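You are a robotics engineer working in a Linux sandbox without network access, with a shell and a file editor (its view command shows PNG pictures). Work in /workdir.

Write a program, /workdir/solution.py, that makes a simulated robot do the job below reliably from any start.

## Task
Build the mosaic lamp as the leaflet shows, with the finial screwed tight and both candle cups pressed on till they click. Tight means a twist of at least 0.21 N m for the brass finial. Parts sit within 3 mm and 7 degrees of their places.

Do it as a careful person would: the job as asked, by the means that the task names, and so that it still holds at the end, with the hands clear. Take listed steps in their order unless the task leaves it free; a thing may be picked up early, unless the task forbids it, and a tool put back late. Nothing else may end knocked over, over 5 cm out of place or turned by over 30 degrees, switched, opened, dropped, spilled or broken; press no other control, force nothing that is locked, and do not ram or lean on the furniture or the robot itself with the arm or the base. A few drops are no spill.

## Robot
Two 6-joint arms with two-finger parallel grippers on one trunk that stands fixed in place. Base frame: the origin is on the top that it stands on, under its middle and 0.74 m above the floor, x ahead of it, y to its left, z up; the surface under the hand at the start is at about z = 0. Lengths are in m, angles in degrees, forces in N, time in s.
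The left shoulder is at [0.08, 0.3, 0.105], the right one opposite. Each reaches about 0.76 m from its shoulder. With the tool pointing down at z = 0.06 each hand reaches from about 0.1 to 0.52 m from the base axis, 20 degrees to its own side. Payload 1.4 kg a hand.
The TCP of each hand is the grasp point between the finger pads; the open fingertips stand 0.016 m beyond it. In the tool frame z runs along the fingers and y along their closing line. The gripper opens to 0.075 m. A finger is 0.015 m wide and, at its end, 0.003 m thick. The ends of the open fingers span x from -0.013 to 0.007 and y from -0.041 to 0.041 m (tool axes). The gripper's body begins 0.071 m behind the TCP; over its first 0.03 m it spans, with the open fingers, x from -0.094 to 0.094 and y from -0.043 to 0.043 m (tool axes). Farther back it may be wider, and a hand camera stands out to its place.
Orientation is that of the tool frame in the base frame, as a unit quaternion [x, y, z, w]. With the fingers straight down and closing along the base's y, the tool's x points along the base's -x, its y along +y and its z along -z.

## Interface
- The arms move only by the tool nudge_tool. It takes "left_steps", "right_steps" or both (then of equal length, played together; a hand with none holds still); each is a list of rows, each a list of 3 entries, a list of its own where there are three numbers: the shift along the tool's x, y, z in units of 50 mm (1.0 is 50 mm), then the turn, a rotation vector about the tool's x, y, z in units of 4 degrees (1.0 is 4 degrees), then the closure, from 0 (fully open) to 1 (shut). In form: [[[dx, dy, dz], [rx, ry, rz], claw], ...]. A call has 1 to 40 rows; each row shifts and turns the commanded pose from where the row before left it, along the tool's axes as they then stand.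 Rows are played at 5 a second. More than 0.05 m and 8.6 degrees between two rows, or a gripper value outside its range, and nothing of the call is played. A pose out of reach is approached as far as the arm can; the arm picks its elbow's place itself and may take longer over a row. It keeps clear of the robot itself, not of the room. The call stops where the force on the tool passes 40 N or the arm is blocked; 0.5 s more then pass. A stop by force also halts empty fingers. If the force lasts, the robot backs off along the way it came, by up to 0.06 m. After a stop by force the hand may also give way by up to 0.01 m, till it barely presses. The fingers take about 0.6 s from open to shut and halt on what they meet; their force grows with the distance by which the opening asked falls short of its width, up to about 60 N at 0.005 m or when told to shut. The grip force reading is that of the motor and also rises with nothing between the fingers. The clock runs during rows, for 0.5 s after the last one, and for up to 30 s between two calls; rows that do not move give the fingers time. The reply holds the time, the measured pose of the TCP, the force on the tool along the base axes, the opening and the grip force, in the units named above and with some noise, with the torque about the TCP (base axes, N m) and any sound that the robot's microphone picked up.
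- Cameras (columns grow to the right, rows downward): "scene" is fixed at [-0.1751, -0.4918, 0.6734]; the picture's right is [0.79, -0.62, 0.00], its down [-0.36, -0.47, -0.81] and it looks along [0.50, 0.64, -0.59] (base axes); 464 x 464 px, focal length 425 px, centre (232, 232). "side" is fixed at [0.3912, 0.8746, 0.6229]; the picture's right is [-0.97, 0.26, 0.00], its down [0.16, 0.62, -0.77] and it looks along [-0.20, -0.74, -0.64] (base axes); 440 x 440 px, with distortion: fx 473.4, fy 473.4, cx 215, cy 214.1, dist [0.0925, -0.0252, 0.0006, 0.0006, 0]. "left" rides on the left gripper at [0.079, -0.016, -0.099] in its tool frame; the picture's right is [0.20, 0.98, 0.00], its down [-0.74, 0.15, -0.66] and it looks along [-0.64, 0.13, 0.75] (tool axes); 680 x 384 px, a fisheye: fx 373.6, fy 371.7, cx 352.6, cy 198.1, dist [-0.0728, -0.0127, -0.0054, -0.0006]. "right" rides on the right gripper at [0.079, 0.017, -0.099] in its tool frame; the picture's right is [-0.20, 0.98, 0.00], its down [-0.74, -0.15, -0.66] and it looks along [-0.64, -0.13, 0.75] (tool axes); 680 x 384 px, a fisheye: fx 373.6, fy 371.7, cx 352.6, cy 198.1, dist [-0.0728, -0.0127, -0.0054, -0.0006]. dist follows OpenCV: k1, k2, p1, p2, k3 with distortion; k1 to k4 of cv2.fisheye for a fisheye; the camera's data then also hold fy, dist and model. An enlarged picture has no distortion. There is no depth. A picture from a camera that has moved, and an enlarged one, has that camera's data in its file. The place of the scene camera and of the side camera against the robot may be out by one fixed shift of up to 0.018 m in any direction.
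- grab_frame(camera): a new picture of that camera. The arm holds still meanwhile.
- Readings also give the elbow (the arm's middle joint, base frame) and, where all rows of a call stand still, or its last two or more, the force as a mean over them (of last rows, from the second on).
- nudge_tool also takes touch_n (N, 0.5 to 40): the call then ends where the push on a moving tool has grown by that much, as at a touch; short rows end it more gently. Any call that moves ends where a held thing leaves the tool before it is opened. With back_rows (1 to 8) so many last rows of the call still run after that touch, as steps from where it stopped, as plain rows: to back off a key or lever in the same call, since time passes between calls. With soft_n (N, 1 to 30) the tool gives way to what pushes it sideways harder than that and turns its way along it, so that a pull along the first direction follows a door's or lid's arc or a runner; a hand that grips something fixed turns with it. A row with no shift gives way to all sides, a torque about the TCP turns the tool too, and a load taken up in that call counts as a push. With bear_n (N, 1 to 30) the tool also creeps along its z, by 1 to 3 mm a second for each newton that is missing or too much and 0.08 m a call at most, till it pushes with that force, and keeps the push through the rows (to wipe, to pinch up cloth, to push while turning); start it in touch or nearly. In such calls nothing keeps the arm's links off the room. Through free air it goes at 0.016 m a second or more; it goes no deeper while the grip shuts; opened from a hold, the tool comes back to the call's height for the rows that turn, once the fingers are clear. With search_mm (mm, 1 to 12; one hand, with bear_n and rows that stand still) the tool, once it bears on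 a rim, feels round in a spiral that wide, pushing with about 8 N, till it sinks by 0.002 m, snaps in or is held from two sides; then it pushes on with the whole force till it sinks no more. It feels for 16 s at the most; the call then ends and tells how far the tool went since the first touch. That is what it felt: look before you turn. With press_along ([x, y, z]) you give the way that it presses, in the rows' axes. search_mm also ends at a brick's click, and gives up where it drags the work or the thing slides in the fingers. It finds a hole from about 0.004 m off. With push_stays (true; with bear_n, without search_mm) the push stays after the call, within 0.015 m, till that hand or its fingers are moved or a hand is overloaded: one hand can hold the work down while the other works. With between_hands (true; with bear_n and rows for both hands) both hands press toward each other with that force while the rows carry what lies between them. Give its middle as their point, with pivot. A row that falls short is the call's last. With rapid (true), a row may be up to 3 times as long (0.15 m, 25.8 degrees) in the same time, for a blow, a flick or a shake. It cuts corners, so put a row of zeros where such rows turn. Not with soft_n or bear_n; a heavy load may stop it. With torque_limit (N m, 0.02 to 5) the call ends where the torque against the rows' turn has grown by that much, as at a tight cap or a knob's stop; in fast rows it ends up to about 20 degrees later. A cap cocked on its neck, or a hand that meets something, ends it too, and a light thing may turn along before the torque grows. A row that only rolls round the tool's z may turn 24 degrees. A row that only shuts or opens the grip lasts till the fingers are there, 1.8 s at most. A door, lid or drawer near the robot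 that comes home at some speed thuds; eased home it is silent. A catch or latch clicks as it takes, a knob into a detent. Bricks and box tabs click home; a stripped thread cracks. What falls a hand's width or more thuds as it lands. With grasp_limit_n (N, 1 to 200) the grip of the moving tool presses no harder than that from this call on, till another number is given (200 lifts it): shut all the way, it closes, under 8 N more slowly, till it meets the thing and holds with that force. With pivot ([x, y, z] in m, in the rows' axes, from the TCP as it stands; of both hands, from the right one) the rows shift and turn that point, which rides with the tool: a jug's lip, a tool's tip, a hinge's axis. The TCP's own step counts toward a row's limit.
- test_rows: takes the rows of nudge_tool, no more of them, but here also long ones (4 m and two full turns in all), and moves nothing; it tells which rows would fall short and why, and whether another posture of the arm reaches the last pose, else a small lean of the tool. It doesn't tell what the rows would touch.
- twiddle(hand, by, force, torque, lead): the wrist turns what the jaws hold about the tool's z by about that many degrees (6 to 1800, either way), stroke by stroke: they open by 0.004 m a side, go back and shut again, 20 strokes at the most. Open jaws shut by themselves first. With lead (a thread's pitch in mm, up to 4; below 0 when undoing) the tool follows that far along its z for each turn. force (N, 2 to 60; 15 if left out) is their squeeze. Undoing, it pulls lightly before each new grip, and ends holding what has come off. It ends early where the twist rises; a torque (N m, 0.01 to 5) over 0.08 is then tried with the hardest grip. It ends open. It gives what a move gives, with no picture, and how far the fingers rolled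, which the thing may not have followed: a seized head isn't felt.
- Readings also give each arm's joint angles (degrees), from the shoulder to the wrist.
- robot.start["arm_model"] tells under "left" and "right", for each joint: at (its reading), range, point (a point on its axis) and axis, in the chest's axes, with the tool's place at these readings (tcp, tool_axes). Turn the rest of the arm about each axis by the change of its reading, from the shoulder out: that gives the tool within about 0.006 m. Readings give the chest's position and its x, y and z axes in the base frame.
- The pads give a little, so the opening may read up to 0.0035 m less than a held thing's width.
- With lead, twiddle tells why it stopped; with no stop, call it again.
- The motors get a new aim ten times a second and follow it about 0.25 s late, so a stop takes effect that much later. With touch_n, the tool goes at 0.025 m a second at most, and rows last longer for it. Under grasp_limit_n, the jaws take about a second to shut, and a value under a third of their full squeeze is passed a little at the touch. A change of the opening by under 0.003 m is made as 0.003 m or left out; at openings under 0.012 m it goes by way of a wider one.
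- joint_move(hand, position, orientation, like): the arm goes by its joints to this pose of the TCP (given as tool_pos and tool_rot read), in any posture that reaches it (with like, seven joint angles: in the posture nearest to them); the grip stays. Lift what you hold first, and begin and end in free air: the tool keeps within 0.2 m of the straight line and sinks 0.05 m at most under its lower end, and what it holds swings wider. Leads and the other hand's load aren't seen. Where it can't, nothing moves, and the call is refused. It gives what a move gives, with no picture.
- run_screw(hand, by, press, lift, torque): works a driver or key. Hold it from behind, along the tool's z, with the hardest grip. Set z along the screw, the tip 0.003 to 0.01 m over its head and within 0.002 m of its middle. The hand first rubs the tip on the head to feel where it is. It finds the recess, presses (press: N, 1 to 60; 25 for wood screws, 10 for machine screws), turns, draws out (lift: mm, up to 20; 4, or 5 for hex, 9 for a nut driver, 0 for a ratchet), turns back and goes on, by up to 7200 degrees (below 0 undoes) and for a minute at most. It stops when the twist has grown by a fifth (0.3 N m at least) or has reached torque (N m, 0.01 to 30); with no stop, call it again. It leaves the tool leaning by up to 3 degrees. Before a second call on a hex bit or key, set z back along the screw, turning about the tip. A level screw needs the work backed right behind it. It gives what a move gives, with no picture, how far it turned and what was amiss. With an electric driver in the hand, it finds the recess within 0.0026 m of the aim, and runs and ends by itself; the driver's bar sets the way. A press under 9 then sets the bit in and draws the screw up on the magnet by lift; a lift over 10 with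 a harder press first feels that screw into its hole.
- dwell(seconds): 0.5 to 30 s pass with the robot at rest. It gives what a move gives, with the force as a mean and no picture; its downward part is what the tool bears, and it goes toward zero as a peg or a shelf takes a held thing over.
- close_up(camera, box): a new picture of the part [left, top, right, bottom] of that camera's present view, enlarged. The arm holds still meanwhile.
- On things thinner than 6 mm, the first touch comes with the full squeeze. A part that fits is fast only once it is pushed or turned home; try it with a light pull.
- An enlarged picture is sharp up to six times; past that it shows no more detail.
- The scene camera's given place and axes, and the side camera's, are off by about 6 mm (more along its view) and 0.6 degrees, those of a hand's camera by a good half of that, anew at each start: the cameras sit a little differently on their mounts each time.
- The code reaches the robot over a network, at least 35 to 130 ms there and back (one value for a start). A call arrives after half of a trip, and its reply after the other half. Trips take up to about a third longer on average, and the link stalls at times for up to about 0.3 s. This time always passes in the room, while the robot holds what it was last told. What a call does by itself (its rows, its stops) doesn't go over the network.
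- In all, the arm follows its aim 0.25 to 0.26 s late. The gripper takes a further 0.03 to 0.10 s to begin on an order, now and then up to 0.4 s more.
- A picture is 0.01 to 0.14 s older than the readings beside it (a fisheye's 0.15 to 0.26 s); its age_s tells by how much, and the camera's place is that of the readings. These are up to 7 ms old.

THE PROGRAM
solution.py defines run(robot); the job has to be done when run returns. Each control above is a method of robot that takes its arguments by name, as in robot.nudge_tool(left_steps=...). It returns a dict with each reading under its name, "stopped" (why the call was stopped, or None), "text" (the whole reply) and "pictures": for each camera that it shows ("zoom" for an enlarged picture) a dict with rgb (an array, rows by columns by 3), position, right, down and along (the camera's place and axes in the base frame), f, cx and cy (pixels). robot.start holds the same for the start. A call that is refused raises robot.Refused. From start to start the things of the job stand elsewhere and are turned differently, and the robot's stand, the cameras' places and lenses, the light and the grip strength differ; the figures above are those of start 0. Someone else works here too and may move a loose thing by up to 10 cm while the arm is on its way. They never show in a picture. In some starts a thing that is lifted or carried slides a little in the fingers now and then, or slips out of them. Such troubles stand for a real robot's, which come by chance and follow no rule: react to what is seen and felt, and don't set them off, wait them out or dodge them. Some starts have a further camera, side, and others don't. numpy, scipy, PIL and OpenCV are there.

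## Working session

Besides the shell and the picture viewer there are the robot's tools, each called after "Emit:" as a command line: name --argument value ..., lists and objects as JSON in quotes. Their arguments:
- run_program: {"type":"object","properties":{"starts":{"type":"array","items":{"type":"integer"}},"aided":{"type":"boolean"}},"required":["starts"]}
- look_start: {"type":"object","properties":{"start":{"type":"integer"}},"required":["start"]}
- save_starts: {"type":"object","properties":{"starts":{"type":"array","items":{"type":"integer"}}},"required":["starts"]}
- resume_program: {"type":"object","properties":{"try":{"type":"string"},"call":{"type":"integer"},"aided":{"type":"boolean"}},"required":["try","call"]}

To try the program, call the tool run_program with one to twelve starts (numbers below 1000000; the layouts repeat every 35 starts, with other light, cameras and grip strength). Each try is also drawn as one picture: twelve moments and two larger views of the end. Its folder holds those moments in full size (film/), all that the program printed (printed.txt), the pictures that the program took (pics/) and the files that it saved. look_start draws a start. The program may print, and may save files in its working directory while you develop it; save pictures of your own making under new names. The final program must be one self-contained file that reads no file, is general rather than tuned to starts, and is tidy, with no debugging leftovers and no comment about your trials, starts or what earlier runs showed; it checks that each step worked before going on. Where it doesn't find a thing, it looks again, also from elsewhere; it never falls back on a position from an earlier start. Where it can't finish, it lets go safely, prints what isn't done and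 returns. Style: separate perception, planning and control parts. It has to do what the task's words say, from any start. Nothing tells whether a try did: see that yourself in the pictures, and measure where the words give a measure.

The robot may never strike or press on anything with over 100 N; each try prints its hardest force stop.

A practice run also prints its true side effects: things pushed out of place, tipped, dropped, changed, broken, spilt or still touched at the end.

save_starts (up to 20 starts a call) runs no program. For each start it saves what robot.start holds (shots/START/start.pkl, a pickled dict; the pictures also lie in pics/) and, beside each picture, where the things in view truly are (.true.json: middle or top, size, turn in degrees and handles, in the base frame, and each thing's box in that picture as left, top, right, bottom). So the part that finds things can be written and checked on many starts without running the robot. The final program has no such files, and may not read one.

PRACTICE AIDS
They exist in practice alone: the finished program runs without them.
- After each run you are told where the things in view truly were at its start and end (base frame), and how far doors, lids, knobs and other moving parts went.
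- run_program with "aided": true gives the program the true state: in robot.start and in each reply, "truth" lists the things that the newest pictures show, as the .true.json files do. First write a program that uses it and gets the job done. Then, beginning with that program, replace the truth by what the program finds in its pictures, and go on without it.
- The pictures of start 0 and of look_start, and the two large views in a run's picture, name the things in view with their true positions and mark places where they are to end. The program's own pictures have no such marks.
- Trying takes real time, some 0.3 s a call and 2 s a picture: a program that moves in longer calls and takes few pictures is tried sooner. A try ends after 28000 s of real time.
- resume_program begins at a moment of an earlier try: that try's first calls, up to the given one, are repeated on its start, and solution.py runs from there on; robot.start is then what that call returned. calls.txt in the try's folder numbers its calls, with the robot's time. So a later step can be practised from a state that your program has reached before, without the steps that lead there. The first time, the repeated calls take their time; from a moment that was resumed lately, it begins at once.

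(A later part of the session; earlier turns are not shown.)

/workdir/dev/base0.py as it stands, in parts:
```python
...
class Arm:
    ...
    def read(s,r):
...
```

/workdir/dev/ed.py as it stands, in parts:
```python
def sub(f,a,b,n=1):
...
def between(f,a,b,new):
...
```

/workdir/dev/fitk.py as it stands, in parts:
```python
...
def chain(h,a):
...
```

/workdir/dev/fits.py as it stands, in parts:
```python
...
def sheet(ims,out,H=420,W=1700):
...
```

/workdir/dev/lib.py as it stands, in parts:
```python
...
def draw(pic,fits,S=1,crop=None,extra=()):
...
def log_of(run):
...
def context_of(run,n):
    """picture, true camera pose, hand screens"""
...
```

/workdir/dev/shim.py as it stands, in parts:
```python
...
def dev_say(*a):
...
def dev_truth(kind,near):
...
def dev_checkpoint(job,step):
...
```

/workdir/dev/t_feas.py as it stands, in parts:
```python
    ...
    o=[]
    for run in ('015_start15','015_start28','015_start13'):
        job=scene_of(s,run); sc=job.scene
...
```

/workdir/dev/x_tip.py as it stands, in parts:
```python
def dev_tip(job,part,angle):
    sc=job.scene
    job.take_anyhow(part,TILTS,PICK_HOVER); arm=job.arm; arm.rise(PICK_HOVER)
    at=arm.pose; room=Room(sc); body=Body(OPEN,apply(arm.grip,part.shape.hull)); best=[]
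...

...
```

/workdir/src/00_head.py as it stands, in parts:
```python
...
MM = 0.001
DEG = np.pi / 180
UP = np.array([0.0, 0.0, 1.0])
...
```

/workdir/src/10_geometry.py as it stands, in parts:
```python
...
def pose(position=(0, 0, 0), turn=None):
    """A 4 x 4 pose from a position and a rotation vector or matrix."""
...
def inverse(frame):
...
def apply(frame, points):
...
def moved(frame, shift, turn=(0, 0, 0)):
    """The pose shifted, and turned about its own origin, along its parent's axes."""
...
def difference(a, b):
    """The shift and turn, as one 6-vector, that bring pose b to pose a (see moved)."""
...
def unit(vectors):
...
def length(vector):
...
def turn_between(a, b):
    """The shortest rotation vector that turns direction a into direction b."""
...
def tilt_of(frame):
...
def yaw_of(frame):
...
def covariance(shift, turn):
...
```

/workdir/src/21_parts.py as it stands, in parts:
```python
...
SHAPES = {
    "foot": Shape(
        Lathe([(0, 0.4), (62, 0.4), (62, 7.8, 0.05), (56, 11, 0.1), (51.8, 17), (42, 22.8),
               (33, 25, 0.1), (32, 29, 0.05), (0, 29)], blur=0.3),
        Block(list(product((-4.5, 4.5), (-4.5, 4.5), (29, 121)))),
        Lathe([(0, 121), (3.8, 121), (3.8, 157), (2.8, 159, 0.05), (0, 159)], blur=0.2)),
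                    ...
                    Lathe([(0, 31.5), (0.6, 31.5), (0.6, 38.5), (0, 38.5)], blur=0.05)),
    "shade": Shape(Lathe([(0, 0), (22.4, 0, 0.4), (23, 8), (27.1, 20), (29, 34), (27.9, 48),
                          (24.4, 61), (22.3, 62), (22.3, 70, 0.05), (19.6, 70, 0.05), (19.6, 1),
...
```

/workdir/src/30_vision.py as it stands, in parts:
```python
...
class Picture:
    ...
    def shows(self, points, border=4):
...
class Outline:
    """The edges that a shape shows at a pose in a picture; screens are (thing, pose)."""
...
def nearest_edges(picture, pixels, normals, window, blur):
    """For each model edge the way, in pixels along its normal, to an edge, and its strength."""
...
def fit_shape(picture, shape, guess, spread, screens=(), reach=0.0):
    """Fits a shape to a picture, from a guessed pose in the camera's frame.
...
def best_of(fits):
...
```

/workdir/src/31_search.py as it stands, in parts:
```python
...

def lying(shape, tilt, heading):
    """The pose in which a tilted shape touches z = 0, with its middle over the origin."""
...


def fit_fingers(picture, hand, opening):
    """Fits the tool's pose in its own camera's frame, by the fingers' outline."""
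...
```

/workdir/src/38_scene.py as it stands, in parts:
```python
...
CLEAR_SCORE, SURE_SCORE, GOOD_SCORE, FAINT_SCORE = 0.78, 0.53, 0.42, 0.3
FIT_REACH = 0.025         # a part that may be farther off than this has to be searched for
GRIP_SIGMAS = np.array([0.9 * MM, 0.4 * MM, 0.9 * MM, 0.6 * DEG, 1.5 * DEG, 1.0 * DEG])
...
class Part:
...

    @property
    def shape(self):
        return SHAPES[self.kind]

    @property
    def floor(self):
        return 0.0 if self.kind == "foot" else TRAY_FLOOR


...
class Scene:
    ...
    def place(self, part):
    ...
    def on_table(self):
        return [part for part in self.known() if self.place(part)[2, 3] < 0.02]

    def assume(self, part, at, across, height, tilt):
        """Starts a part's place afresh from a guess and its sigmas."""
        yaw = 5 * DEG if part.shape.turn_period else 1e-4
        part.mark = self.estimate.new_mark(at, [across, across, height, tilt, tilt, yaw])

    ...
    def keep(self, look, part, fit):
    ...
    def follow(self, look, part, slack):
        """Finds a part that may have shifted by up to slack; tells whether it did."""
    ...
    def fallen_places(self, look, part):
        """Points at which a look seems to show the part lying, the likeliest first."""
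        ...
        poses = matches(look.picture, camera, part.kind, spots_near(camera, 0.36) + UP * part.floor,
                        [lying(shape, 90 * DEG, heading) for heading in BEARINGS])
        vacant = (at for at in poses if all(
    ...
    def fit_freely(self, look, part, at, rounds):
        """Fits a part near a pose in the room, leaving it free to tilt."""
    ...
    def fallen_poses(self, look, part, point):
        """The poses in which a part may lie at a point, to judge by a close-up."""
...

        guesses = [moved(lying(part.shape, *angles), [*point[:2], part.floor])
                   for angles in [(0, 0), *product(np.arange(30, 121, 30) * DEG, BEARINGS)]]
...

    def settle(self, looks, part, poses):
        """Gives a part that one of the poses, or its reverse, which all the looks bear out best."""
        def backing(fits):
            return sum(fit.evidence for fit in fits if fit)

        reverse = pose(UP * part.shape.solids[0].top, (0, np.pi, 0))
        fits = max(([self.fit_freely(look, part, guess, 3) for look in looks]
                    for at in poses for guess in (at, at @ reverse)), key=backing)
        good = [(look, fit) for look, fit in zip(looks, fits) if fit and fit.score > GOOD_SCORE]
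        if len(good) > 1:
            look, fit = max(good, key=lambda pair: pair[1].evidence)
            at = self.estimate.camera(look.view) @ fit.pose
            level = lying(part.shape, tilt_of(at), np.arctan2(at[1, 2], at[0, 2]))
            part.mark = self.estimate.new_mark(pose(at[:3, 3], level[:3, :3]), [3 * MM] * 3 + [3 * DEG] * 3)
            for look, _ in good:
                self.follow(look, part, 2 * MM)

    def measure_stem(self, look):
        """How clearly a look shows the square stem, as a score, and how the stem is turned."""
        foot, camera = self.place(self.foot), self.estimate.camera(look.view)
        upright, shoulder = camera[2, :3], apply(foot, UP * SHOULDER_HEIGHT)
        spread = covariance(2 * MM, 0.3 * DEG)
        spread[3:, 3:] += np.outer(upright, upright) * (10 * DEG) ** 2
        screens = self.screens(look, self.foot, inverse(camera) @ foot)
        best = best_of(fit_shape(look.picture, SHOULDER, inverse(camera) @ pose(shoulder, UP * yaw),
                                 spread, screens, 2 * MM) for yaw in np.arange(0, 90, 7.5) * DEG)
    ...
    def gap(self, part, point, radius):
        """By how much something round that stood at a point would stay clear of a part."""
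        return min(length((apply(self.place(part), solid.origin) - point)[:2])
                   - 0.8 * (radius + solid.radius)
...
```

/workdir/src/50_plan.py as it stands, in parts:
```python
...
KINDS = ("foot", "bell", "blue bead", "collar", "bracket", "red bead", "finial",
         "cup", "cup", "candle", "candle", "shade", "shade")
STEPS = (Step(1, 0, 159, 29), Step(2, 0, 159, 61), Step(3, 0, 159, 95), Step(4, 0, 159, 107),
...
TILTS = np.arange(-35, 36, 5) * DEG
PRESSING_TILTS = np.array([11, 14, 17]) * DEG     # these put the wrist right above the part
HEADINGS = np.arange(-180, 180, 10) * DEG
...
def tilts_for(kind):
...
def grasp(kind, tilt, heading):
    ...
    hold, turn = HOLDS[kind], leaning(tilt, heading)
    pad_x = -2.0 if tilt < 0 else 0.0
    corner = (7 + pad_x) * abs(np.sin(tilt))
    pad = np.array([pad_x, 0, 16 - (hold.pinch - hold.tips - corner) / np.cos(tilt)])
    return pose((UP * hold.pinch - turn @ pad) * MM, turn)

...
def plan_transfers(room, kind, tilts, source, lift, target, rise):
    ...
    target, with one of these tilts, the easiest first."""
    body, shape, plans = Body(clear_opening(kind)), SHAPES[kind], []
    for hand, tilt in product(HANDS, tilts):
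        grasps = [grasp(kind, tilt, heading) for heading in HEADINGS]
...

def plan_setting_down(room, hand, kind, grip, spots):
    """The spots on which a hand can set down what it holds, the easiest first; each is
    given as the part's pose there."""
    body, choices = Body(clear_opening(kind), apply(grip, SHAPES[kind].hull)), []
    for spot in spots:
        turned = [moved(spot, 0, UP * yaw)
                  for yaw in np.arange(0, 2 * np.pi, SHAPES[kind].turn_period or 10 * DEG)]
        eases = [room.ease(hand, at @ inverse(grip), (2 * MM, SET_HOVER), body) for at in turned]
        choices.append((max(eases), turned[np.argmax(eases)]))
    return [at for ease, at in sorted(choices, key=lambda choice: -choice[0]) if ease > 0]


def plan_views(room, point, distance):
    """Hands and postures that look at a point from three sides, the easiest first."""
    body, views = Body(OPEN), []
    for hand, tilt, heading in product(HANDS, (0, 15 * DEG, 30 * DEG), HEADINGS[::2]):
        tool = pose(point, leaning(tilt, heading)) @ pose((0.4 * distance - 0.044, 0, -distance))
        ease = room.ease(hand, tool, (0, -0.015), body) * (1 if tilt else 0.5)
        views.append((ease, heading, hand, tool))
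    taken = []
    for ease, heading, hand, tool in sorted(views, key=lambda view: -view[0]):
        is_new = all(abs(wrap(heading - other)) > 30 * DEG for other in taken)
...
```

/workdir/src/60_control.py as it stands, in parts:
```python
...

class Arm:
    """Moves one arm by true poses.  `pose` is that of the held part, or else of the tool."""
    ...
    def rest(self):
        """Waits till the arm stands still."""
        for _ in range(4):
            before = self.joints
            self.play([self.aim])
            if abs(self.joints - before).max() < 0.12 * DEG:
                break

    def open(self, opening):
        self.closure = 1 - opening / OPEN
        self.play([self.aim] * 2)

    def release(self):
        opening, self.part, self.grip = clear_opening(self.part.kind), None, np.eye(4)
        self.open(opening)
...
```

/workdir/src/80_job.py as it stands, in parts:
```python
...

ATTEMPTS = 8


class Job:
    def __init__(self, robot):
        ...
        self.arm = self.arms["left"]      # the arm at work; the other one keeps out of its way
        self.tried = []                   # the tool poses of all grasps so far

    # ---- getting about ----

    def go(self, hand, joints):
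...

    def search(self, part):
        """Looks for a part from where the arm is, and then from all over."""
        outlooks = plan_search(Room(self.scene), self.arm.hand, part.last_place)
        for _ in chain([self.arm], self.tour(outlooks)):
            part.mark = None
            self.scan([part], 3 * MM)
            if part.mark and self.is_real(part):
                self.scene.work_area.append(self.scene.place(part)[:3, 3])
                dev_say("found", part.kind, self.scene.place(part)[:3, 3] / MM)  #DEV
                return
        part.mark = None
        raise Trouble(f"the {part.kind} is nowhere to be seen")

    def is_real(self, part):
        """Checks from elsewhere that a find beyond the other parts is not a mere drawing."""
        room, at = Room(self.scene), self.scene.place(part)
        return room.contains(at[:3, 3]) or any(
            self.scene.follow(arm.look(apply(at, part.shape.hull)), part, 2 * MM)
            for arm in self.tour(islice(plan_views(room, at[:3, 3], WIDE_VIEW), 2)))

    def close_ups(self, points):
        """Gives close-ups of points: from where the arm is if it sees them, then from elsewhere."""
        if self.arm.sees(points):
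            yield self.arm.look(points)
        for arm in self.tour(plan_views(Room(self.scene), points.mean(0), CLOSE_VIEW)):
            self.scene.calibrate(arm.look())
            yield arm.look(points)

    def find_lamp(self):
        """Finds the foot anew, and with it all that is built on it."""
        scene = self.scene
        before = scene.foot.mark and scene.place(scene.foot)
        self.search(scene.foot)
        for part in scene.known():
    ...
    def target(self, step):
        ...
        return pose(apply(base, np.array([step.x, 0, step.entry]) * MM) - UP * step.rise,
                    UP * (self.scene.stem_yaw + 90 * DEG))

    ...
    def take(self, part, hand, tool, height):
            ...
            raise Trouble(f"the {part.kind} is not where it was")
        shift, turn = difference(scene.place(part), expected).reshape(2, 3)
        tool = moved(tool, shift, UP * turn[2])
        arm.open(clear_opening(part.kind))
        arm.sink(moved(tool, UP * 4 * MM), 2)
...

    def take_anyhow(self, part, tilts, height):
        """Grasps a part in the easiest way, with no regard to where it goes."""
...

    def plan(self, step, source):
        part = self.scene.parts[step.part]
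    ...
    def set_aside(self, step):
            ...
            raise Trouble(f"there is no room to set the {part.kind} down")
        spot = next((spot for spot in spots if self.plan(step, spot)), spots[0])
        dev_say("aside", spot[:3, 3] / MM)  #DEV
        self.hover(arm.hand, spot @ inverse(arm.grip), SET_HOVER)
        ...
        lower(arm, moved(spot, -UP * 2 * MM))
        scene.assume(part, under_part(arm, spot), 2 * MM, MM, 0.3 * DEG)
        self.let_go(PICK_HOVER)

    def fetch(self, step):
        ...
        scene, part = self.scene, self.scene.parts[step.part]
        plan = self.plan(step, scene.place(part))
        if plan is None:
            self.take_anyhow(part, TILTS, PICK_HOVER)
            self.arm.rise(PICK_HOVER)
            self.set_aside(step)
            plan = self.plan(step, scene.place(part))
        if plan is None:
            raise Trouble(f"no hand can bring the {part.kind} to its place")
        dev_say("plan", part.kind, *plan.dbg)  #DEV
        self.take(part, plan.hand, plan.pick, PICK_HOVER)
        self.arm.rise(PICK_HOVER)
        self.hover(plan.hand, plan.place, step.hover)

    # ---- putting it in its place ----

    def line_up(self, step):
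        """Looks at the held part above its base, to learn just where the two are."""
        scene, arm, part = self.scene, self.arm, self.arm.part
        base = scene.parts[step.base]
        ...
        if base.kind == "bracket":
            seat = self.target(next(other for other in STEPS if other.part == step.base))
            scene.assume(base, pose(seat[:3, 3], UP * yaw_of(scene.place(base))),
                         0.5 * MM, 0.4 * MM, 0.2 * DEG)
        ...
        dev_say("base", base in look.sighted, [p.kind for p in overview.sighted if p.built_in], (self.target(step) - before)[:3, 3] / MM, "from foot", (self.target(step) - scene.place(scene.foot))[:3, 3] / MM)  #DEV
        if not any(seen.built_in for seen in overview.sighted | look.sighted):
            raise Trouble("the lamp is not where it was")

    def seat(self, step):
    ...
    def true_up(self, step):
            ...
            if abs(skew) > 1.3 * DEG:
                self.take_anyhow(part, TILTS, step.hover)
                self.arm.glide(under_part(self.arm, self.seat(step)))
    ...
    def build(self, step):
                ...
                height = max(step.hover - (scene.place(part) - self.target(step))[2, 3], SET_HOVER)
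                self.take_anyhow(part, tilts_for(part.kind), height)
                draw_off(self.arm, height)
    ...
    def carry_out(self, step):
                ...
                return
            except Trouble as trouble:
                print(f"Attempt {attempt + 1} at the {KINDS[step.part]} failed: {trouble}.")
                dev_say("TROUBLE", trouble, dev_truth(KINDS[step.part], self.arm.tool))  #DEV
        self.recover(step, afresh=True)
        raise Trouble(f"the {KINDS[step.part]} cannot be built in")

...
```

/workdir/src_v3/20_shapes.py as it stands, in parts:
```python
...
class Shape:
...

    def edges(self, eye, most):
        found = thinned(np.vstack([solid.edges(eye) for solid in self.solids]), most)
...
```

View /tmp/a.png

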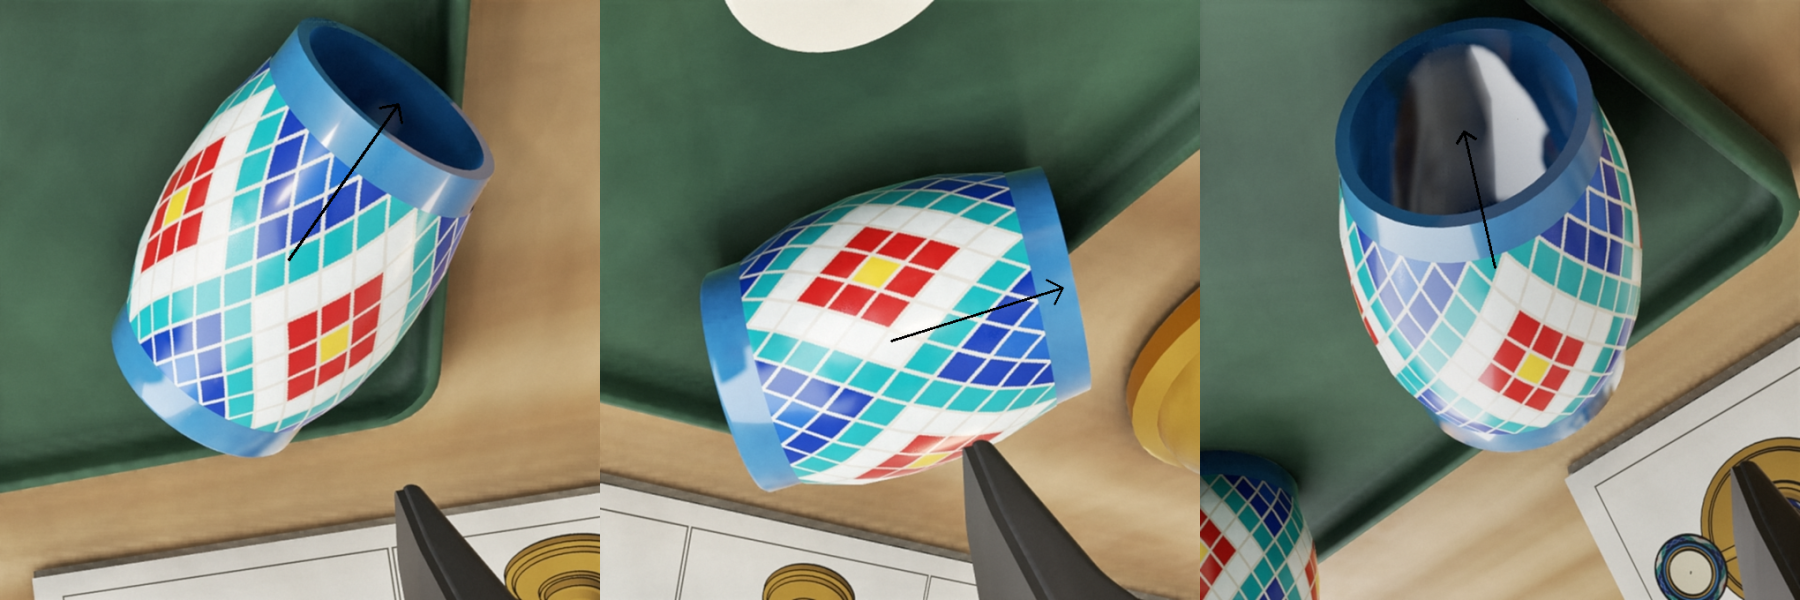

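```bash
cd /workdir && cat > dev/t_shade.py <<'E'
exec(open('dev/lib.py').read()); exec(open('dev/fits.py').read().split('\n',2)[2])
prof=eval(sys.argv[1]); sh=Shape(Lathe(prof,blur=0.4)); ims=[]; rows=[]
V=[('016_start24',n,(.303,-.224),141) for n in (200,204,208)]
L=log_of('015_start11')
for n in L['pic']:
    if 535<n<640 and L['C'][n][1]=='close_up' and L['C'][n][2]['camera']=='right':
        pic,cam,scr=context_of('015_start11',n)
        if pic.shows(apply(inverse(cam),np.array([.281,-.384,.033])+.03*SIDES)).mean()>.85: V.append(('015_start11',n,(.281,-.384),173))
def go(pic,at,scr):
    for r in (8,4,2,1):
        f=fit_shape(pic,sh,at,covariance(4*MM,10*DEG),scr,r*MM)
        if not f: return None
        at=f.pose
    return f
for run,n,c,h in V[:10]:
    pic,cam,scr=context_of(run,n)
    f=best_of(go(pic,inverse(cam)@moved(lying(sh,90*DEG,(h+d)*DEG),(*c,.004)),scr) for d in (-10,0,10))
    if not f: continue
    g=go(pic,f.pose@pose(UP*.07,(0,np.pi,0)),scr)
    print(n,'%.2f %.0f | flipped %.2f %.0f'%(f.score,f.evidence,g.score,g.evidence),'view angle %.0f'%(np.arccos(-unit(apply(f.pose,sh.middle))@f.pose[:3,2])/DEG)); ims.append(draw(pic,[f]))
    if run[:3]=='016':
        o=Outline(pic,sh,f.pose,scr,2000); px,nr,ch,sc=o.at(f.pose); way,st=nearest_edges(pic,px,nr,1+0.9*MM*sc,1.0); rad=unit(o.edges[:,:3]*[1,1,0])@f.pose[:3,:3].T; a=(ch[:,:3]*rad).sum(1)
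        k=(abs(o.edges[:,5])>.5)&(st>.3); rows+=list(zip(o.edges[k,2]/MM,np.hypot(*o.edges[k,:2].T)/MM+way[k]/a[k]/MM))
rows=np.array(rows); print(*['%d:%.1f'%(z,np.median(rows[abs(rows[:,0]-z)<2,1])) for z in range(2,70,4) if (abs(rows[:,0]-z)<2).any()])
sheet(ims,'/tmp/a.png',H=360,W=1900)
E
python3 dev/t_shade.py "[(19.6,0,.05),(22.3,0,.05),(22.3,8),(27.1,20),(29,34),(27.9,48),(24.4,61),(22.3,62),(22.3,70,.05),(19.6,70,.05)]"
```

```text
200 0.78 187 | flipped 0.76 175 view angle 68
204 0.74 95 | flipped 0.73 96 view angle 87
208 0.69 118 | flipped 0.67 121 view angle 41
596 0.76 136 | flipped 0.72 134 view angle 48
600 0.69 111 | flipped 0.67 111 view angle 43
625 0.70 126 | flipped 0.70 137 view angle 46
2:21.7 6:22.3 10:23.0 14:25.2 18:26.8 22:27.8 26:28.3 30:28.7 34:28.9 38:28.6 42:28.2 46:27.8 50:27.5 54:26.3 58:25.1 62:23.4 66:22.9
```

View /tmp/a.png

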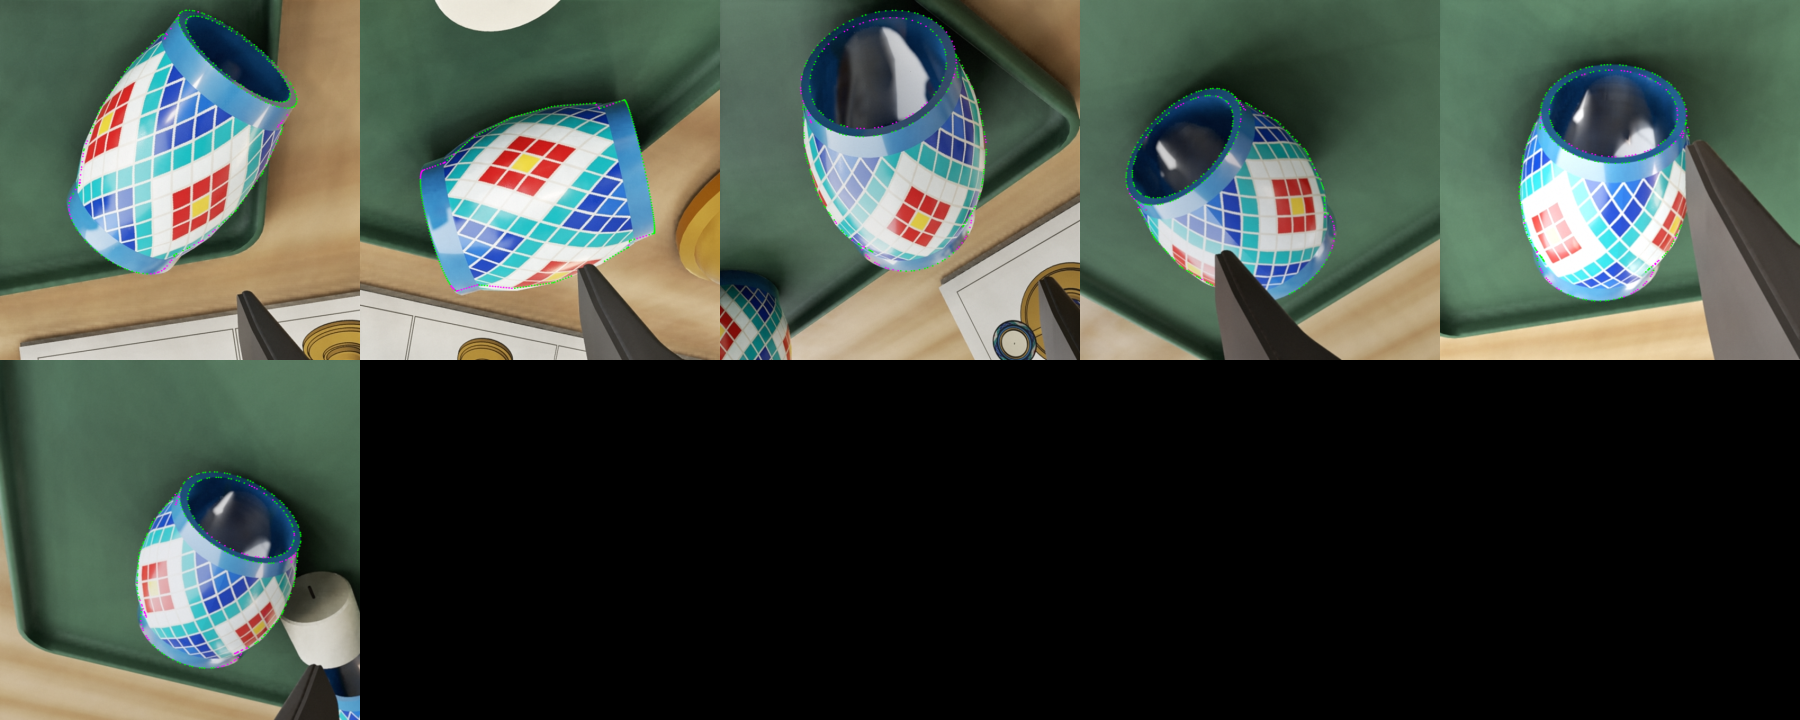

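```bash
cd /workdir && python3 dev/t_shade.py "[(21.7,0,.05),(24.4,0,.05),(24.4,8),(27.8,20),(29,34),(27.2,48),(22.4,62),(22.3,70,.05),(19.6,70,.05)]"
```

```text
200 0.73 165 | flipped 0.50 52 view angle 67
204 0.79 106 | flipped 0.71 84 view angle 87
208 0.67 131 | flipped 0.47 34 view angle 40
596 0.64 110 | flipped 0.48 38 view angle 47
600 0.69 129 | flipped 0.44 16 view angle 42
625 0.67 135 | flipped 0.48 43 view angle 45
2:24.5 6:24.5 10:25.1 14:26.4 18:27.6 22:28.5 26:28.8 30:29.1 34:29.1 38:28.9 42:28.6 46:28.1 50:26.6 54:25.7 58:23.9 62:22.9 66:23.1
```

View /tmp/a.png

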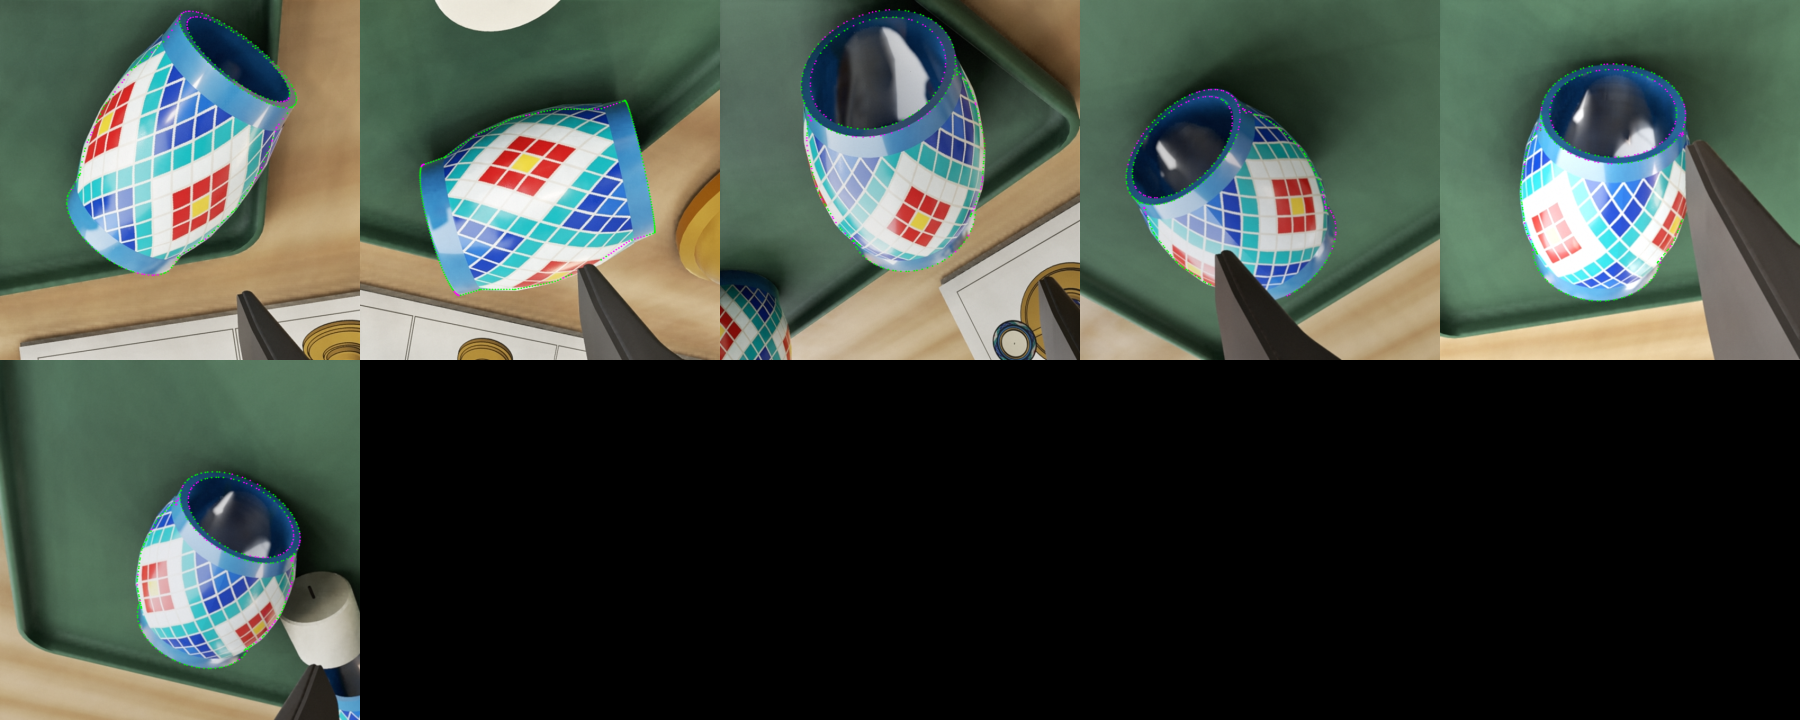

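```bash
cd /workdir && cat > dev/t_shade2.py <<'E'
sys_argv=['',"[(21.7,0,.05),(24.4,0,.05),(24.4,8),(27.8,20),(29,34),(27.2,48),(22.4,62),(22.3,70,.05),(19.6,70,.05)]"]
exec(open('dev/t_shade.py').read().split('for run,n,c,h in V')[0].replace('sys.argv','sys_argv'))
S=[]
for run,n,c,h in V:
    pic,cam,scr=context_of(run,n); f=best_of(go(pic,inverse(cam)@moved(lying(sh,90*DEG,(h+d)*DEG),(*c,.004)),scr) for d in (-10,0,10)); S.append((pic,f.pose,scr))
n0=len(S)
for r in ('015_start13','015_start19','015_start21','015_start25'):
    L=log_of(r); k=0
    for e in L['ev']:
        if e[0]=='fit' and e[2]=='shade' and e[3]>.6 and L['C'][e[1]][1]=='close_up' and e[4]>.8 and k<2:
            pic,cam,scr=context_of(r,e[1]); S.append((pic,e[8],scr)); k+=1
def ev(sh):
    F=[]
    for pic,at,scr in S:
        f=fit_shape(pic,sh,at,covariance(4*MM,5*DEG),scr,0); F.append(fit_shape(pic,sh,f.pose,covariance(4*MM,5*DEG),scr,0))
    return F
mk=lambda x:Shape(Lathe([(x[0]-2.7,0,.05),(x[0],0,.05),(x[0],8),(x[3],20),(29,34),(x[4],48),(x[1],62),(x[1],70,.05),(x[1]-x[2],70,.05)],blur=.4))
F=ev(SHAPES['shade']); print('old',np.array([f.score for f in F]))
x=np.array([24.2,22.8,2.7,27.8,27.3]); best=np.mean([f.score for f in ev(mk(x))])
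for st in (.3,.15):
    for i in range(5):
        for d in (st,-st):
            while True:
                y=x.copy(); y[i]+=d; s=np.mean([f.score for f in ev(mk(y))])
                if s<=best: break
                x,best=y,s
    print(x,best)
F=ev(mk(x)); print(np.array([f.score for f in F])); print('top moved along view',np.array([length(apply(f.pose,UP*.07))-length(apply(s[1],UP*.07)) for f,s in zip(F,S)])[n0:]*1e3)
E
python3 dev/t_shade2.py
```

```text
old [0.81 0.79 0.73 0.77 0.73 0.75 0.76 0.76 0.79 0.74 0.77 0.77 0.83 0.78]
[24.5 22.8  2.7 28.7 27.3] 0.7973943676690481
[24.65 22.8   2.7  28.7  27.3 ] 0.8024973586331038
[0.79 0.78 0.77 0.77 0.78 0.78 0.83 0.8  0.85 0.79 0.84 0.81 0.88 0.76]
top moved along view [3.78 3.26 3.71 3.93 3.78 3.21 3.42 3.51]
```

```bash
cd /workdir && cat > /tmp/t.py <<'E'
exec(open('dev/lib.py').read())
mk=lambda x:Shape(Lathe([(x[0]-2.7,0,.05),(x[0],0,.05),(x[0],8),(x[3],20),(29,34),(x[4],48),(x[1],62),(x[1],70,.05),(x[1]-x[2],70,.05)],blur=.4))
new=mk([24.65,22.8,2.7,28.7,27.3]); mid=mk([24.4,22.5,2.7,28.3,27.1])
for r in ('015_start13','015_start19','015_start21','015_start25','015_start24','015_start18'):
    L=log_of(r); o={}
    for e in L['ev']:
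        if e[0]=='fit' and e[2] in('shade','candle','cup') and e[3]>.6 and L['C'][e[1]][1]=='close_up' and e[4]>.8:
            pic,cam,scr=context_of(r,e[1])
            if (cam@e[8])[2,3]>.05: continue
            for nm,sh in ([(e[2],SHAPES[e[2]])]+[('new',new),('mid',mid)]*(e[2]=='shade')):
                at=e[8]
                for _ in range(3): f=fit_shape(pic,sh,at,covariance(6*MM,.5*DEG),scr,0); at=f.pose
                o.setdefault(nm,[]).append(((cam@at)[2,3]*1e3,f.score))
    print(r,{k:'%.1f %.2f'%tuple(np.mean(v,0)) for k,v in o.items()})
E
python3 /tmp/t.py
```

```text
015_start13 {'cup': '5.6 0.73', 'candle': '3.6 0.77', 'shade': '4.0 0.76', 'new': '1.9 0.82', 'mid': '2.8 0.81'}
015_start19 {'cup': '5.0 0.73', 'candle': '3.3 0.72', 'shade': '3.0 0.80', 'new': '1.2 0.83', 'mid': '2.1 0.81'}
015_start21 {'cup': '5.2 0.70', 'candle': '3.4 0.70', 'shade': '4.1 0.77', 'new': '1.7 0.81', 'mid': '2.8 0.78'}
015_start25 {'cup': '5.3 0.75', 'candle': '3.3 0.78', 'shade': '3.0 0.84', 'new': '1.1 0.87', 'mid': '2.1 0.85'}
015_start24 {'cup': '5.6 0.74', 'candle': '3.1 0.75', 'shade': '3.8 0.79', 'new': '1.4 0.83', 'mid': '2.4 0.78'}
015_start18 {'cup': '5.6 0.74', 'candle': '3.5 0.78', 'shade': '3.8 0.81', 'new': '1.7 0.82', 'mid': '2.8 0.80'}
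```

```bash
cd /workdir && grep -o '"name": "candle cup"[^}]*' shots/0/pics/*side*.true.json | cut -c1-150; cat > /tmp/t.py <<'E'
exec(open('dev/lib.py').read())
new=Shape(Lathe([(21.5,0.6,.05),(24.1,0.6,.05),(24.1,8),(28.1,20),(28.7,34),(26.8,48),(22.3,62),(22.3,70,.05),(19.6,70,.05)],blur=.4))
cup=Shape(Lathe([(0, 0), (10.7, 0), (10.7, 12), (27.5, 14.6), (28.4, 27, 0.05), (26, 26.9, 0.05),(25.15, 19.8, 0.15), (18.85, 19.85, 0.05), (18.85, 16), (0, 16)], blur=0.2))
O={}
for r in ('015_start13','015_start19','015_start21','015_start25','015_start24','015_start18'):
    L=log_of(r)
    for e in L['ev']:
        if e[0]=='fit' and e[2] in SHAPES and e[3]>.55 and L['C'][e[1]][1]=='close_up' and e[4]>.8:
            pic,cam,scr=context_of(r,e[1]); high=(cam@e[8])[2,3]>.02
            for nm,sh in ([(e[2],SHAPES[e[2]])]+[('shade2',new)]*(e[2]=='shade')+[('cup2',cup)]*(e[2]=='cup')):
                at=e[8]
                for _ in range(3): f=fit_shape(pic,sh,at,covariance(6*MM,.5*DEG),scr,0); at=f.pose
                O.setdefault((nm,bool(high)),[]).append(((cam@at)[2,3]*1e3,f.score))
for k in sorted(O): print(k,len(O[k]),'%.1f %.2f'%tuple(np.median(O[k],0)))
E
python3 /tmp/t.py; python3 dev/t_shade.py "[(21.5,0.6,.05),(24.1,0.6,.05),(24.1,8),(28.1,20),(28.7,34),(26.8,48),(22.3,62),(22.3,70,.05),(19.6,70,.05)]"
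```

```text
"name": "candle cup", "centre": [0.228, -0.03, 0.018], "size": [0.058, 0.056, 0.027], "yaw": 90.0, "tilt": 0, "foot_top_z": [0.004, 0.031], "box": [17
"name": "candle cup", "centre": [0.228, -0.14, 0.018], "size": [0.058, 0.056, 0.027], "yaw": 90.0, "tilt": 0, "foot_top_z": [0.004, 0.031], "box": [16
('bell', False) 6 3.8 0.89
('blue bead', False) 7 4.1 0.74
('bracket', True) 3 107.1 0.61
('candle', False) 12 3.4 0.76
('candle', True) 11 136.2 0.57
('collar', False) 6 3.5 0.85
('cup', False) 19 5.1 0.73
('cup', True) 11 121.0 0.67
('cup2', False) 19 3.3 0.73
('cup2', True) 11 119.4 0.67
('finial', False) 6 5.0 0.75
('finial', True) 8 147.9 0.81
('foot', False) 11 0.3 0.77
('red bead', False) 6 3.9 0.82
('red bead', True) 6 123.1 0.69
('shade', False) 13 3.9 0.79
('shade', True) 12 139.8 0.78
('shade2', False) 13 3.5 0.81
('shade2', True) 12 139.5 0.79
200 0.80 197 | flipped 0.49 49 view angle 67
204 0.81 114 | flipped 0.68 77 view angle 87
208 0.72 157 | flipped 0.46 31 view angle 40
596 0.71 143 | flipped 0.49 44 view angle 48
600 0.76 160 | flipped 0.40 1 view angle 43
625 0.73 163 | flipped 0.45 27 view angle 45
2:24.3 6:24.3 10:24.7 14:26.0 18:27.5 22:28.3 26:28.6 30:28.9 34:29.0 38:28.7 42:28.3 46:27.8 50:26.0 54:25.1 58:23.5 62:22.6 66:22.9
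```

```bash
cd /workdir && cat > /tmp/e.py <<'E'
exec(open('dev/ed.py').read())
between('21_parts.py','    "shade": Shape(','}\nSHOULDER','''    "shade": Shape(Lathe([(21.5, 0.6, 0.05), (24.1, 0.6, 0.05), (24.1, 8), (28.1, 20), (28.8, 34),
                          (26.8, 48), (22.3, 62), (22.3, 70, 0.05), (19.6, 70, 0.05)], blur=0.4)),
''')
sub('20_shapes.py','''    def edges(self, eye, most):''','''    def lowest(self, at):
        return apply(at, self.hull)[:, 2].min()

    def lying(self, tilt, bearing):
        """The pose in which it touches z = 0, tilted so, with its middle over the origin."""
        at = pose(turn=Rotation.from_euler("yz", [tilt, bearing]).as_matrix()) @ pose(-self.middle)
        return moved(at, -UP * self.lowest(at))

    def standing(self, at):
        """The upright pose into which it settles from one in which it touches the ground."""
        return pose([*at[:2, 3], self.lowest(at)], UP * yaw_of(at))

    def edges(self, eye, most):''')
between('31_search.py','def lying(','def fit_fingers','')
f='38_scene.py'
sub(f,'if self.place(part)[2, 3] < 0.02]','if part.shape.lowest(self.place(part)) < 0.022]')
sub(f,'lying(shape, 90 * DEG, heading) for heading in','shape.lying(90 * DEG, bearing) for bearing in')
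sub(f,'lying(part.shape, *angles)','part.shape.lying(*angles)')
sub(f,'apply(self.place(part), solid.origin) - point','apply(self.place(part), solid.origin + part.shape.middle) - point')
between(f,'    def settle(self','    def measure_stem','''    def settle(self, looks, part, poses):
        """Gives a part that one of the poses, or of their reverses, which the looks bear out
        best; in doubt the more upright one.  It takes two looks that agree."""
        def backing(guess):
            evidence = sum(fit.evidence for fit in fits[guess] if fit)
            return evidence * (1 - 0.04 * tilt_of(guesses[guess]))

        reverse = pose(UP * part.shape.solids[0].top, (0, np.pi, 0))
        guesses = poses + [at @ reverse for at in poses]
        fits = [[self.fit_freely(look, part, guess, 3) for look in looks] for guess in guesses]
        good = [(look, fit) for look, fit in zip(looks, fits[max(range(len(fits)), key=backing)])
                if fit and fit.score > SURE_SCORE and fit.seen > 0.4]
        dev_say("settle", [(round(tilt_of(g) / DEG), round(backing(i))) for i, g in enumerate(guesses)], [round(fit.score, 2) for _, fit in good])  #DEV
        if len(good) > 1:
            look, fit = max(good, key=lambda pair: pair[1].evidence)
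            at = self.estimate.camera(look.view) @ fit.pose
            if tilt_of(at) < STANDING_TILT:
                self.assume(part, part.shape.standing(at), 3 * MM, 3 * MM, 0.5 * DEG)
            else:
                turn = part.shape.lying(tilt_of(at), np.arctan2(at[1, 2], at[0, 2]))[:3, :3]
                part.mark = self.estimate.new_mark(pose(at[:3, 3], turn), [3 * MM] * 3 + [3 * DEG] * 3)
            for look, fit in good:
                self.keep(look, part, self.fit(look, part, 0.08, 2 * MM) or fit)

''')
sub(f,'''            for look, fit in good:
                self.keep(look, part, self.fit(look, part, 0.08, 2 * MM) or fit)
''','''            if sum(self.follow(look, part, 2 * MM) for look, _ in good) < 2:
                part.mark = None
''')
sub(f,'''                part.mark = self.estimate.new_mark(pose(at[:3, 3], turn), [3 * MM] * 3 + [3 * DEG] * 3)
''','''                self.assume(part, pose(at[:3, 3], turn), 3 * MM, 3 * MM, 3 * DEG)
''')
sub(f,'yaw = 5 * DEG if part.shape.turn_period else 1e-4','yaw = 5 * DEG if part.shape.turn_period or tilt_of(at) > STANDING_TILT else 1e-4')
sub(f,'FIT_REACH = 0.025 ','STANDING_TILT = 6 * DEG\nFIT_REACH = 0.025 ')

f='50_plan.py'
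sub(f,'''PRESSING_TILTS =''','''ANY_TILTS = (TILTS, np.arange(-50, 61, 5) * DEG, np.arange(-90, 91, 5) * DEG)
PRESSING_TILTS =''')
between(f,'    pad_x = -2.0','    return pose((UP','''    pad_x, slant = -2.0 if tilt < 0 else 0.0, min(abs(tilt), 40 * DEG)
    corner = (7 + pad_x) * np.sin(slant)
    pad = np.array([pad_x, 0, 16 - (hold.pinch - hold.tips - corner) / np.cos(slant)])
''')
sub(f,'''    body, shape, plans = Body(clear_opening(kind)), SHAPES[kind], []
''','''    def picking_ease(tool):
        is_level = abs(tool[2, 1]) < 0.2 and apply(tool, body.corners)[:, 2].min() > ground
        return room.ease(hand, tool, (0, lift), body) if is_level else -1.0

    body, shape, plans = Body(clear_opening(kind)), SHAPES[kind], []
    ground = shape.lowest(source)
''')
between(f,'def plan_setting_down','def plan_views','''def plan_setting_down(room, hand, kind, grip, spots):
    """Poses in which a hand can set down what it holds, one for each spot that allows it, the
    easiest first.  Where the hand cannot lean enough, the part is left to tip upright."""
    def easiest(spot):
        turned = [moved(spot, 0, UP * yaw) @ stance
                  for yaw in np.arange(0, 2 * np.pi, shape.turn_period or 10 * DEG)]
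        eases = [room.ease(hand, at @ inverse(grip), (2 * MM, SET_HOVER), body) for at in turned]
        return max(eases), turned[np.argmax(eases)]

    shape = SHAPES[kind]
    body = Body(clear_opening(kind), apply(grip, shape.hull))
    for tilt in np.arange(0, 57, 8) * DEG:
        stance = pose(turn=tilt * unit(turn_between(-grip[2, :3], UP)))
        stance = moved(stance, -UP * shape.lowest(stance))
        choices = sorted(map(easiest, spots), key=lambda choice: -choice[0])
        if choices and choices[0][0] > 0:
            break
    return [at for ease, at in choices if ease > 0]


''')

sub('60_control.py','''class Arm:''','''class DeadEnd(Exception):
    """The job cannot be finished."""


class Arm:''')
f='80_job.py'
sub(f,'ATTEMPTS = 8\n','ATTEMPTS = 8\nBRACKET_LEAD = 0.8 * DEG      # tightening the finial drags the bracket round by about this\n')
sub(f,'self.scene.stem_yaw + 90 * DEG))','self.scene.stem_yaw + 90 * DEG + BRACKET_LEAD))')
sub(f,'''grasps so far
''','''grasps so far
        self.missed = set()               # parts that have been searched for in vain
        self.trusted = {self.scene.foot}  # parts that need not show while one is put on them
''')
between(f,'    def search(self','    def is_real','''    def search(self, part):
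        """Looks for a part from where the arm is, and then from all over."""
        scene, part.mark = self.scene, None
        may_have_fallen = part.home and part is not scene.foot and not part.shape.turn_period
        outlooks = plan_search(Room(scene), self.arm.hand, part.last_place)
        for _ in chain([self.arm], self.tour(outlooks)):
            look = self.scan([part], 3 * MM)
            if may_have_fallen:
                self.examine(look, part)
            if part.mark and self.is_real(part):
                scene.work_area.append(scene.place(part)[:3, 3])
                dev_say("found", part.kind, apply(scene.place(part), part.shape.middle) / MM, tilt_of(scene.place(part)) / DEG, dev_truth(part.kind, scene.place(part)))  #DEV
                return
            part.mark = None
        failure = DeadEnd if part in self.missed else Trouble
        self.missed.add(part)
        raise failure(f"the {part.kind} is nowhere to be seen")

    def examine(self, look, part):
        """Makes out how a part stands or lies, from several sides, where a look seems to show it."""
        scene, shape = self.scene, part.shape
        points = [apply(scene.place(part), shape.middle)] if part.mark else []
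        around, part.mark = SIDES * np.hypot(shape.radius, shape.height / 2), None
        for point in points or scene.fallen_places(look, part):
            if poses := scene.fallen_poses(self.arm.look(point + around), part, point):
                point = apply(poses[0], shape.middle)
                scene.obstacles.append(point + around)
                looks = list(self.close_ups(point + around))
                scene.obstacles.pop()
                poses += [at for look in looks[1:] for at in scene.fallen_poses(look, part, point)]
                return scene.settle(looks, part, poses)

''')
between(f,'        shift, turn = difference(scene.place(part), expected)','        arm.open(clear','''        tool = scene.place(part) @ inverse(expected) @ tool
''')
between(f,'    def take_anyhow','    def plan(self','''    def take_anyhow(self, part, height, *tilt_choices):
        """Grasps a part in the easiest way, with no regard to where it goes."""
        at = self.scene.place(part)
        for tilts in tilt_choices:
            if plan := self.choose(part, tilts, at, height, at, height):
                dev_say("anyhow", part.kind, *plan.dbg)  #DEV
                return self.take(part, plan.hand, plan.pick, height)
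        raise Trouble(f"no hand can reach the {part.kind}")

''')
sub(f,'self.take_anyhow(part, TILTS, step.hover)','self.take_anyhow(part, step.hover, TILTS)')
sub(f,'self.take_anyhow(part, tilts_for(part.kind), height)','self.take_anyhow(part, height, tilts_for(part.kind))')
sub(f,'if self.plan(step, spot)), spots[0])','if self.plan(step, part.shape.standing(spot))), spots[0])')
sub(f,'dev_say("aside", spot[:3, 3] / MM)','dev_say("aside", spot[:3, 3] / MM, tilt_of(spot) / DEG)')
sub(f,'''        scene.assume(part, under_part(arm, spot), 2 * MM, MM, 0.3 * DEG)
''','''        scene.assume(part, part.shape.standing(arm.pose), 2 * MM, 1.5 * MM, 0.3 * DEG)
        part.last_place = spot[:3, 3]
''')
between(f,'        plan = self.plan(step, scene.place(part))\n        if plan is None:\n            self.take_anyhow','        dev_say("plan"','''        for _ in range(4):
            if plan := self.plan(step, scene.place(part)):
                break
            was_lying = tilt_of(scene.place(part)) > STANDING_TILT
            self.take_anyhow(part, PICK_HOVER, *ANY_TILTS)
            self.arm.rise(PICK_HOVER)
            self.set_aside(step)
            if was_lying:
                self.search(part)
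        else:
            raise Trouble(f"no hand can bring the {part.kind} to its place")
''')
sub(f,'''            seat = self.target(next(other for other in STEPS if other.part == step.base))
''','''            seat = self.target(step.base_step)
''')
sub('50_plan.py','''    @property
    def rise(self):''','''    @property
    def base_step(self):
        return next((step for step in STEPS if step.part == self.base), None)

    @property
    def rise(self):''')
sub(f,'''        if not any(seen.built_in for seen in overview.sighted | look.sighted):
            raise Trouble("the lamp is not where it was")
''','''        sighted = overview.sighted | look.sighted
        if base not in sighted | self.trusted or not any(seen.built_in for seen in sighted):
            raise Trouble(f"the {base.kind} is not where it was")
''')
sub(f,'''            self.set_aside(step)
            self.find_lamp()
''','''            self.set_aside(step)
            self.search(part)
            self.find_lamp()
            if step.base_step:
                self.recheck(step.base_step)

    def recheck(self, step):
        """Makes sure that an earlier step still holds, and does it again if it doesn't."""
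        part = self.scene.parts[step.part]
        part.built_in = self.find_on_lamp(step)
        if not part.built_in:
            self.carry_out(step)
        self.trusted.add(part)
''')
sub(f,'''        raise Trouble(f"the {KINDS[step.part]} cannot''','''        raise DeadEnd(f"the {KINDS[step.part]} cannot''')
sub(f,'''    except Trouble as trouble:
        missing =''','''    except (Trouble, DeadEnd) as trouble:
        missing =''')
E
python3 /tmp/e.py && cat > dev/x_old.py <<'E'

def dev_patch(job,k):
    sc=job.scene
    for p in sc.parts[:k+1]: p.built_in=True
    for a in job.arms.values(): a.has_moved=True
    job.missed=set(); job.trusted={sc.foot}
E
cat > dev/x_tipgo.py <<'E'

def dev_resume(job,k):
    dev_patch(job,k); sc=job.scene
    for step in STEPS[k:]:
        dev_checkpoint(job, step); part=sc.parts[step.part]
        angle={'blue bead':70,'red bead':70,'finial':70,'cup':50,'candle':70,'shade':60}.get(part.kind)
        if angle:
            try: dev_tip(job,part,angle)
            except Trouble as e: dev_say('TIP TROUBLE',e); job.let_go(.05)
        job.carry_out(step)
    job.withdraw()
E
python3 dev/t_fall.py 016_start24 | grep -e '->'; python3 dev/t_plan.py 015_start15 015_start19; python3 tools/build.py resume 015_start24 8 dev/x_old.py dev/x_tip.py dev/x_tipgo.py
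```

```text
  -> 118/95[-5  1  0] true tilt 119 2.2s
  -> 72/-77[-7  1  1] true tilt 72 1.4s
  -> 91/130[-2  6 -1] true tilt 90 5.1s
  -> 90/142[-2  2 -1] true tilt 90 2.1s
015_start15 bell:9 l-25 0.66 0.22 1s | blue:23 r-20 0.65 0.57 2s | coll:178 r20 0.84 0.72 2s | brac:49 r25 0.71 0.67 2s | red :49 l25 0.73 0.68 1s | fini:61 r14 0.87 0.72 1s | cup:29 r11 0.70 0.75 1s | cup:0 0s | cand:184 r15 0.80 0.60 2s
52 1.4724516868591309
015_start19 bell:7 l-25 0.53 0.44 1s | blue:45 l-25 0.74 0.61 2s | coll:182 l20 0.87 0.69 2s | brac:59 l20 0.71 0.55 2s | red :131 l20 0.88 0.67 1s | fini:61 l17 0.86 0.69 0s | cup:65 l17 0.82 0.74 1s | cup:40 l17 0.81 0.67 1s | cand:125 l20 0.80 0.60 3s | cand:101 l20 0.85 0.63 3s | shad:60 l25 0.85 0.71 2s | shad:12 l35 0.84 0.80 2s
48 1.3418114185333252
resume at call 447
2343 lines
```

```bash
cd /workdir && sed -i 's/job.take_anyhow(part,TILTS,PICK_HOVER)/job.take_anyhow(part,PICK_HOVER,*ANY_TILTS)/' dev/x_tip.py && cat > dev/x_tiptest.py <<'E'

def run(robot):
    job=Job(robot); job.survey(); sc=job.scene
    for i,angle in ((11,60),(6,65),(2,65),(10,70),(7,50),(5,65)):
        part=sc.parts[i]; step=STEPS[i-1]; dev_checkpoint(job,step)
        try:
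            dev_tip(job,part,angle)
            for _ in range(3):
                job.search(part)
                if tilt_of(sc.place(part))<STANDING_TILT: break
                job.take_anyhow(part,PICK_HOVER,*ANY_TILTS); job.arm.rise(PICK_HOVER); job.set_aside(step)
        except Trouble as e: dev_say('TROUBLE',e); job.let_go(.05)
    job.withdraw()
_ps=plan_search
def plan_search(*a): return islice(_ps(*a),6)
E
python3 tools/build.py dev dev/x_tip.py dev/x_tiptest.py
```

```text
2341 lines
```

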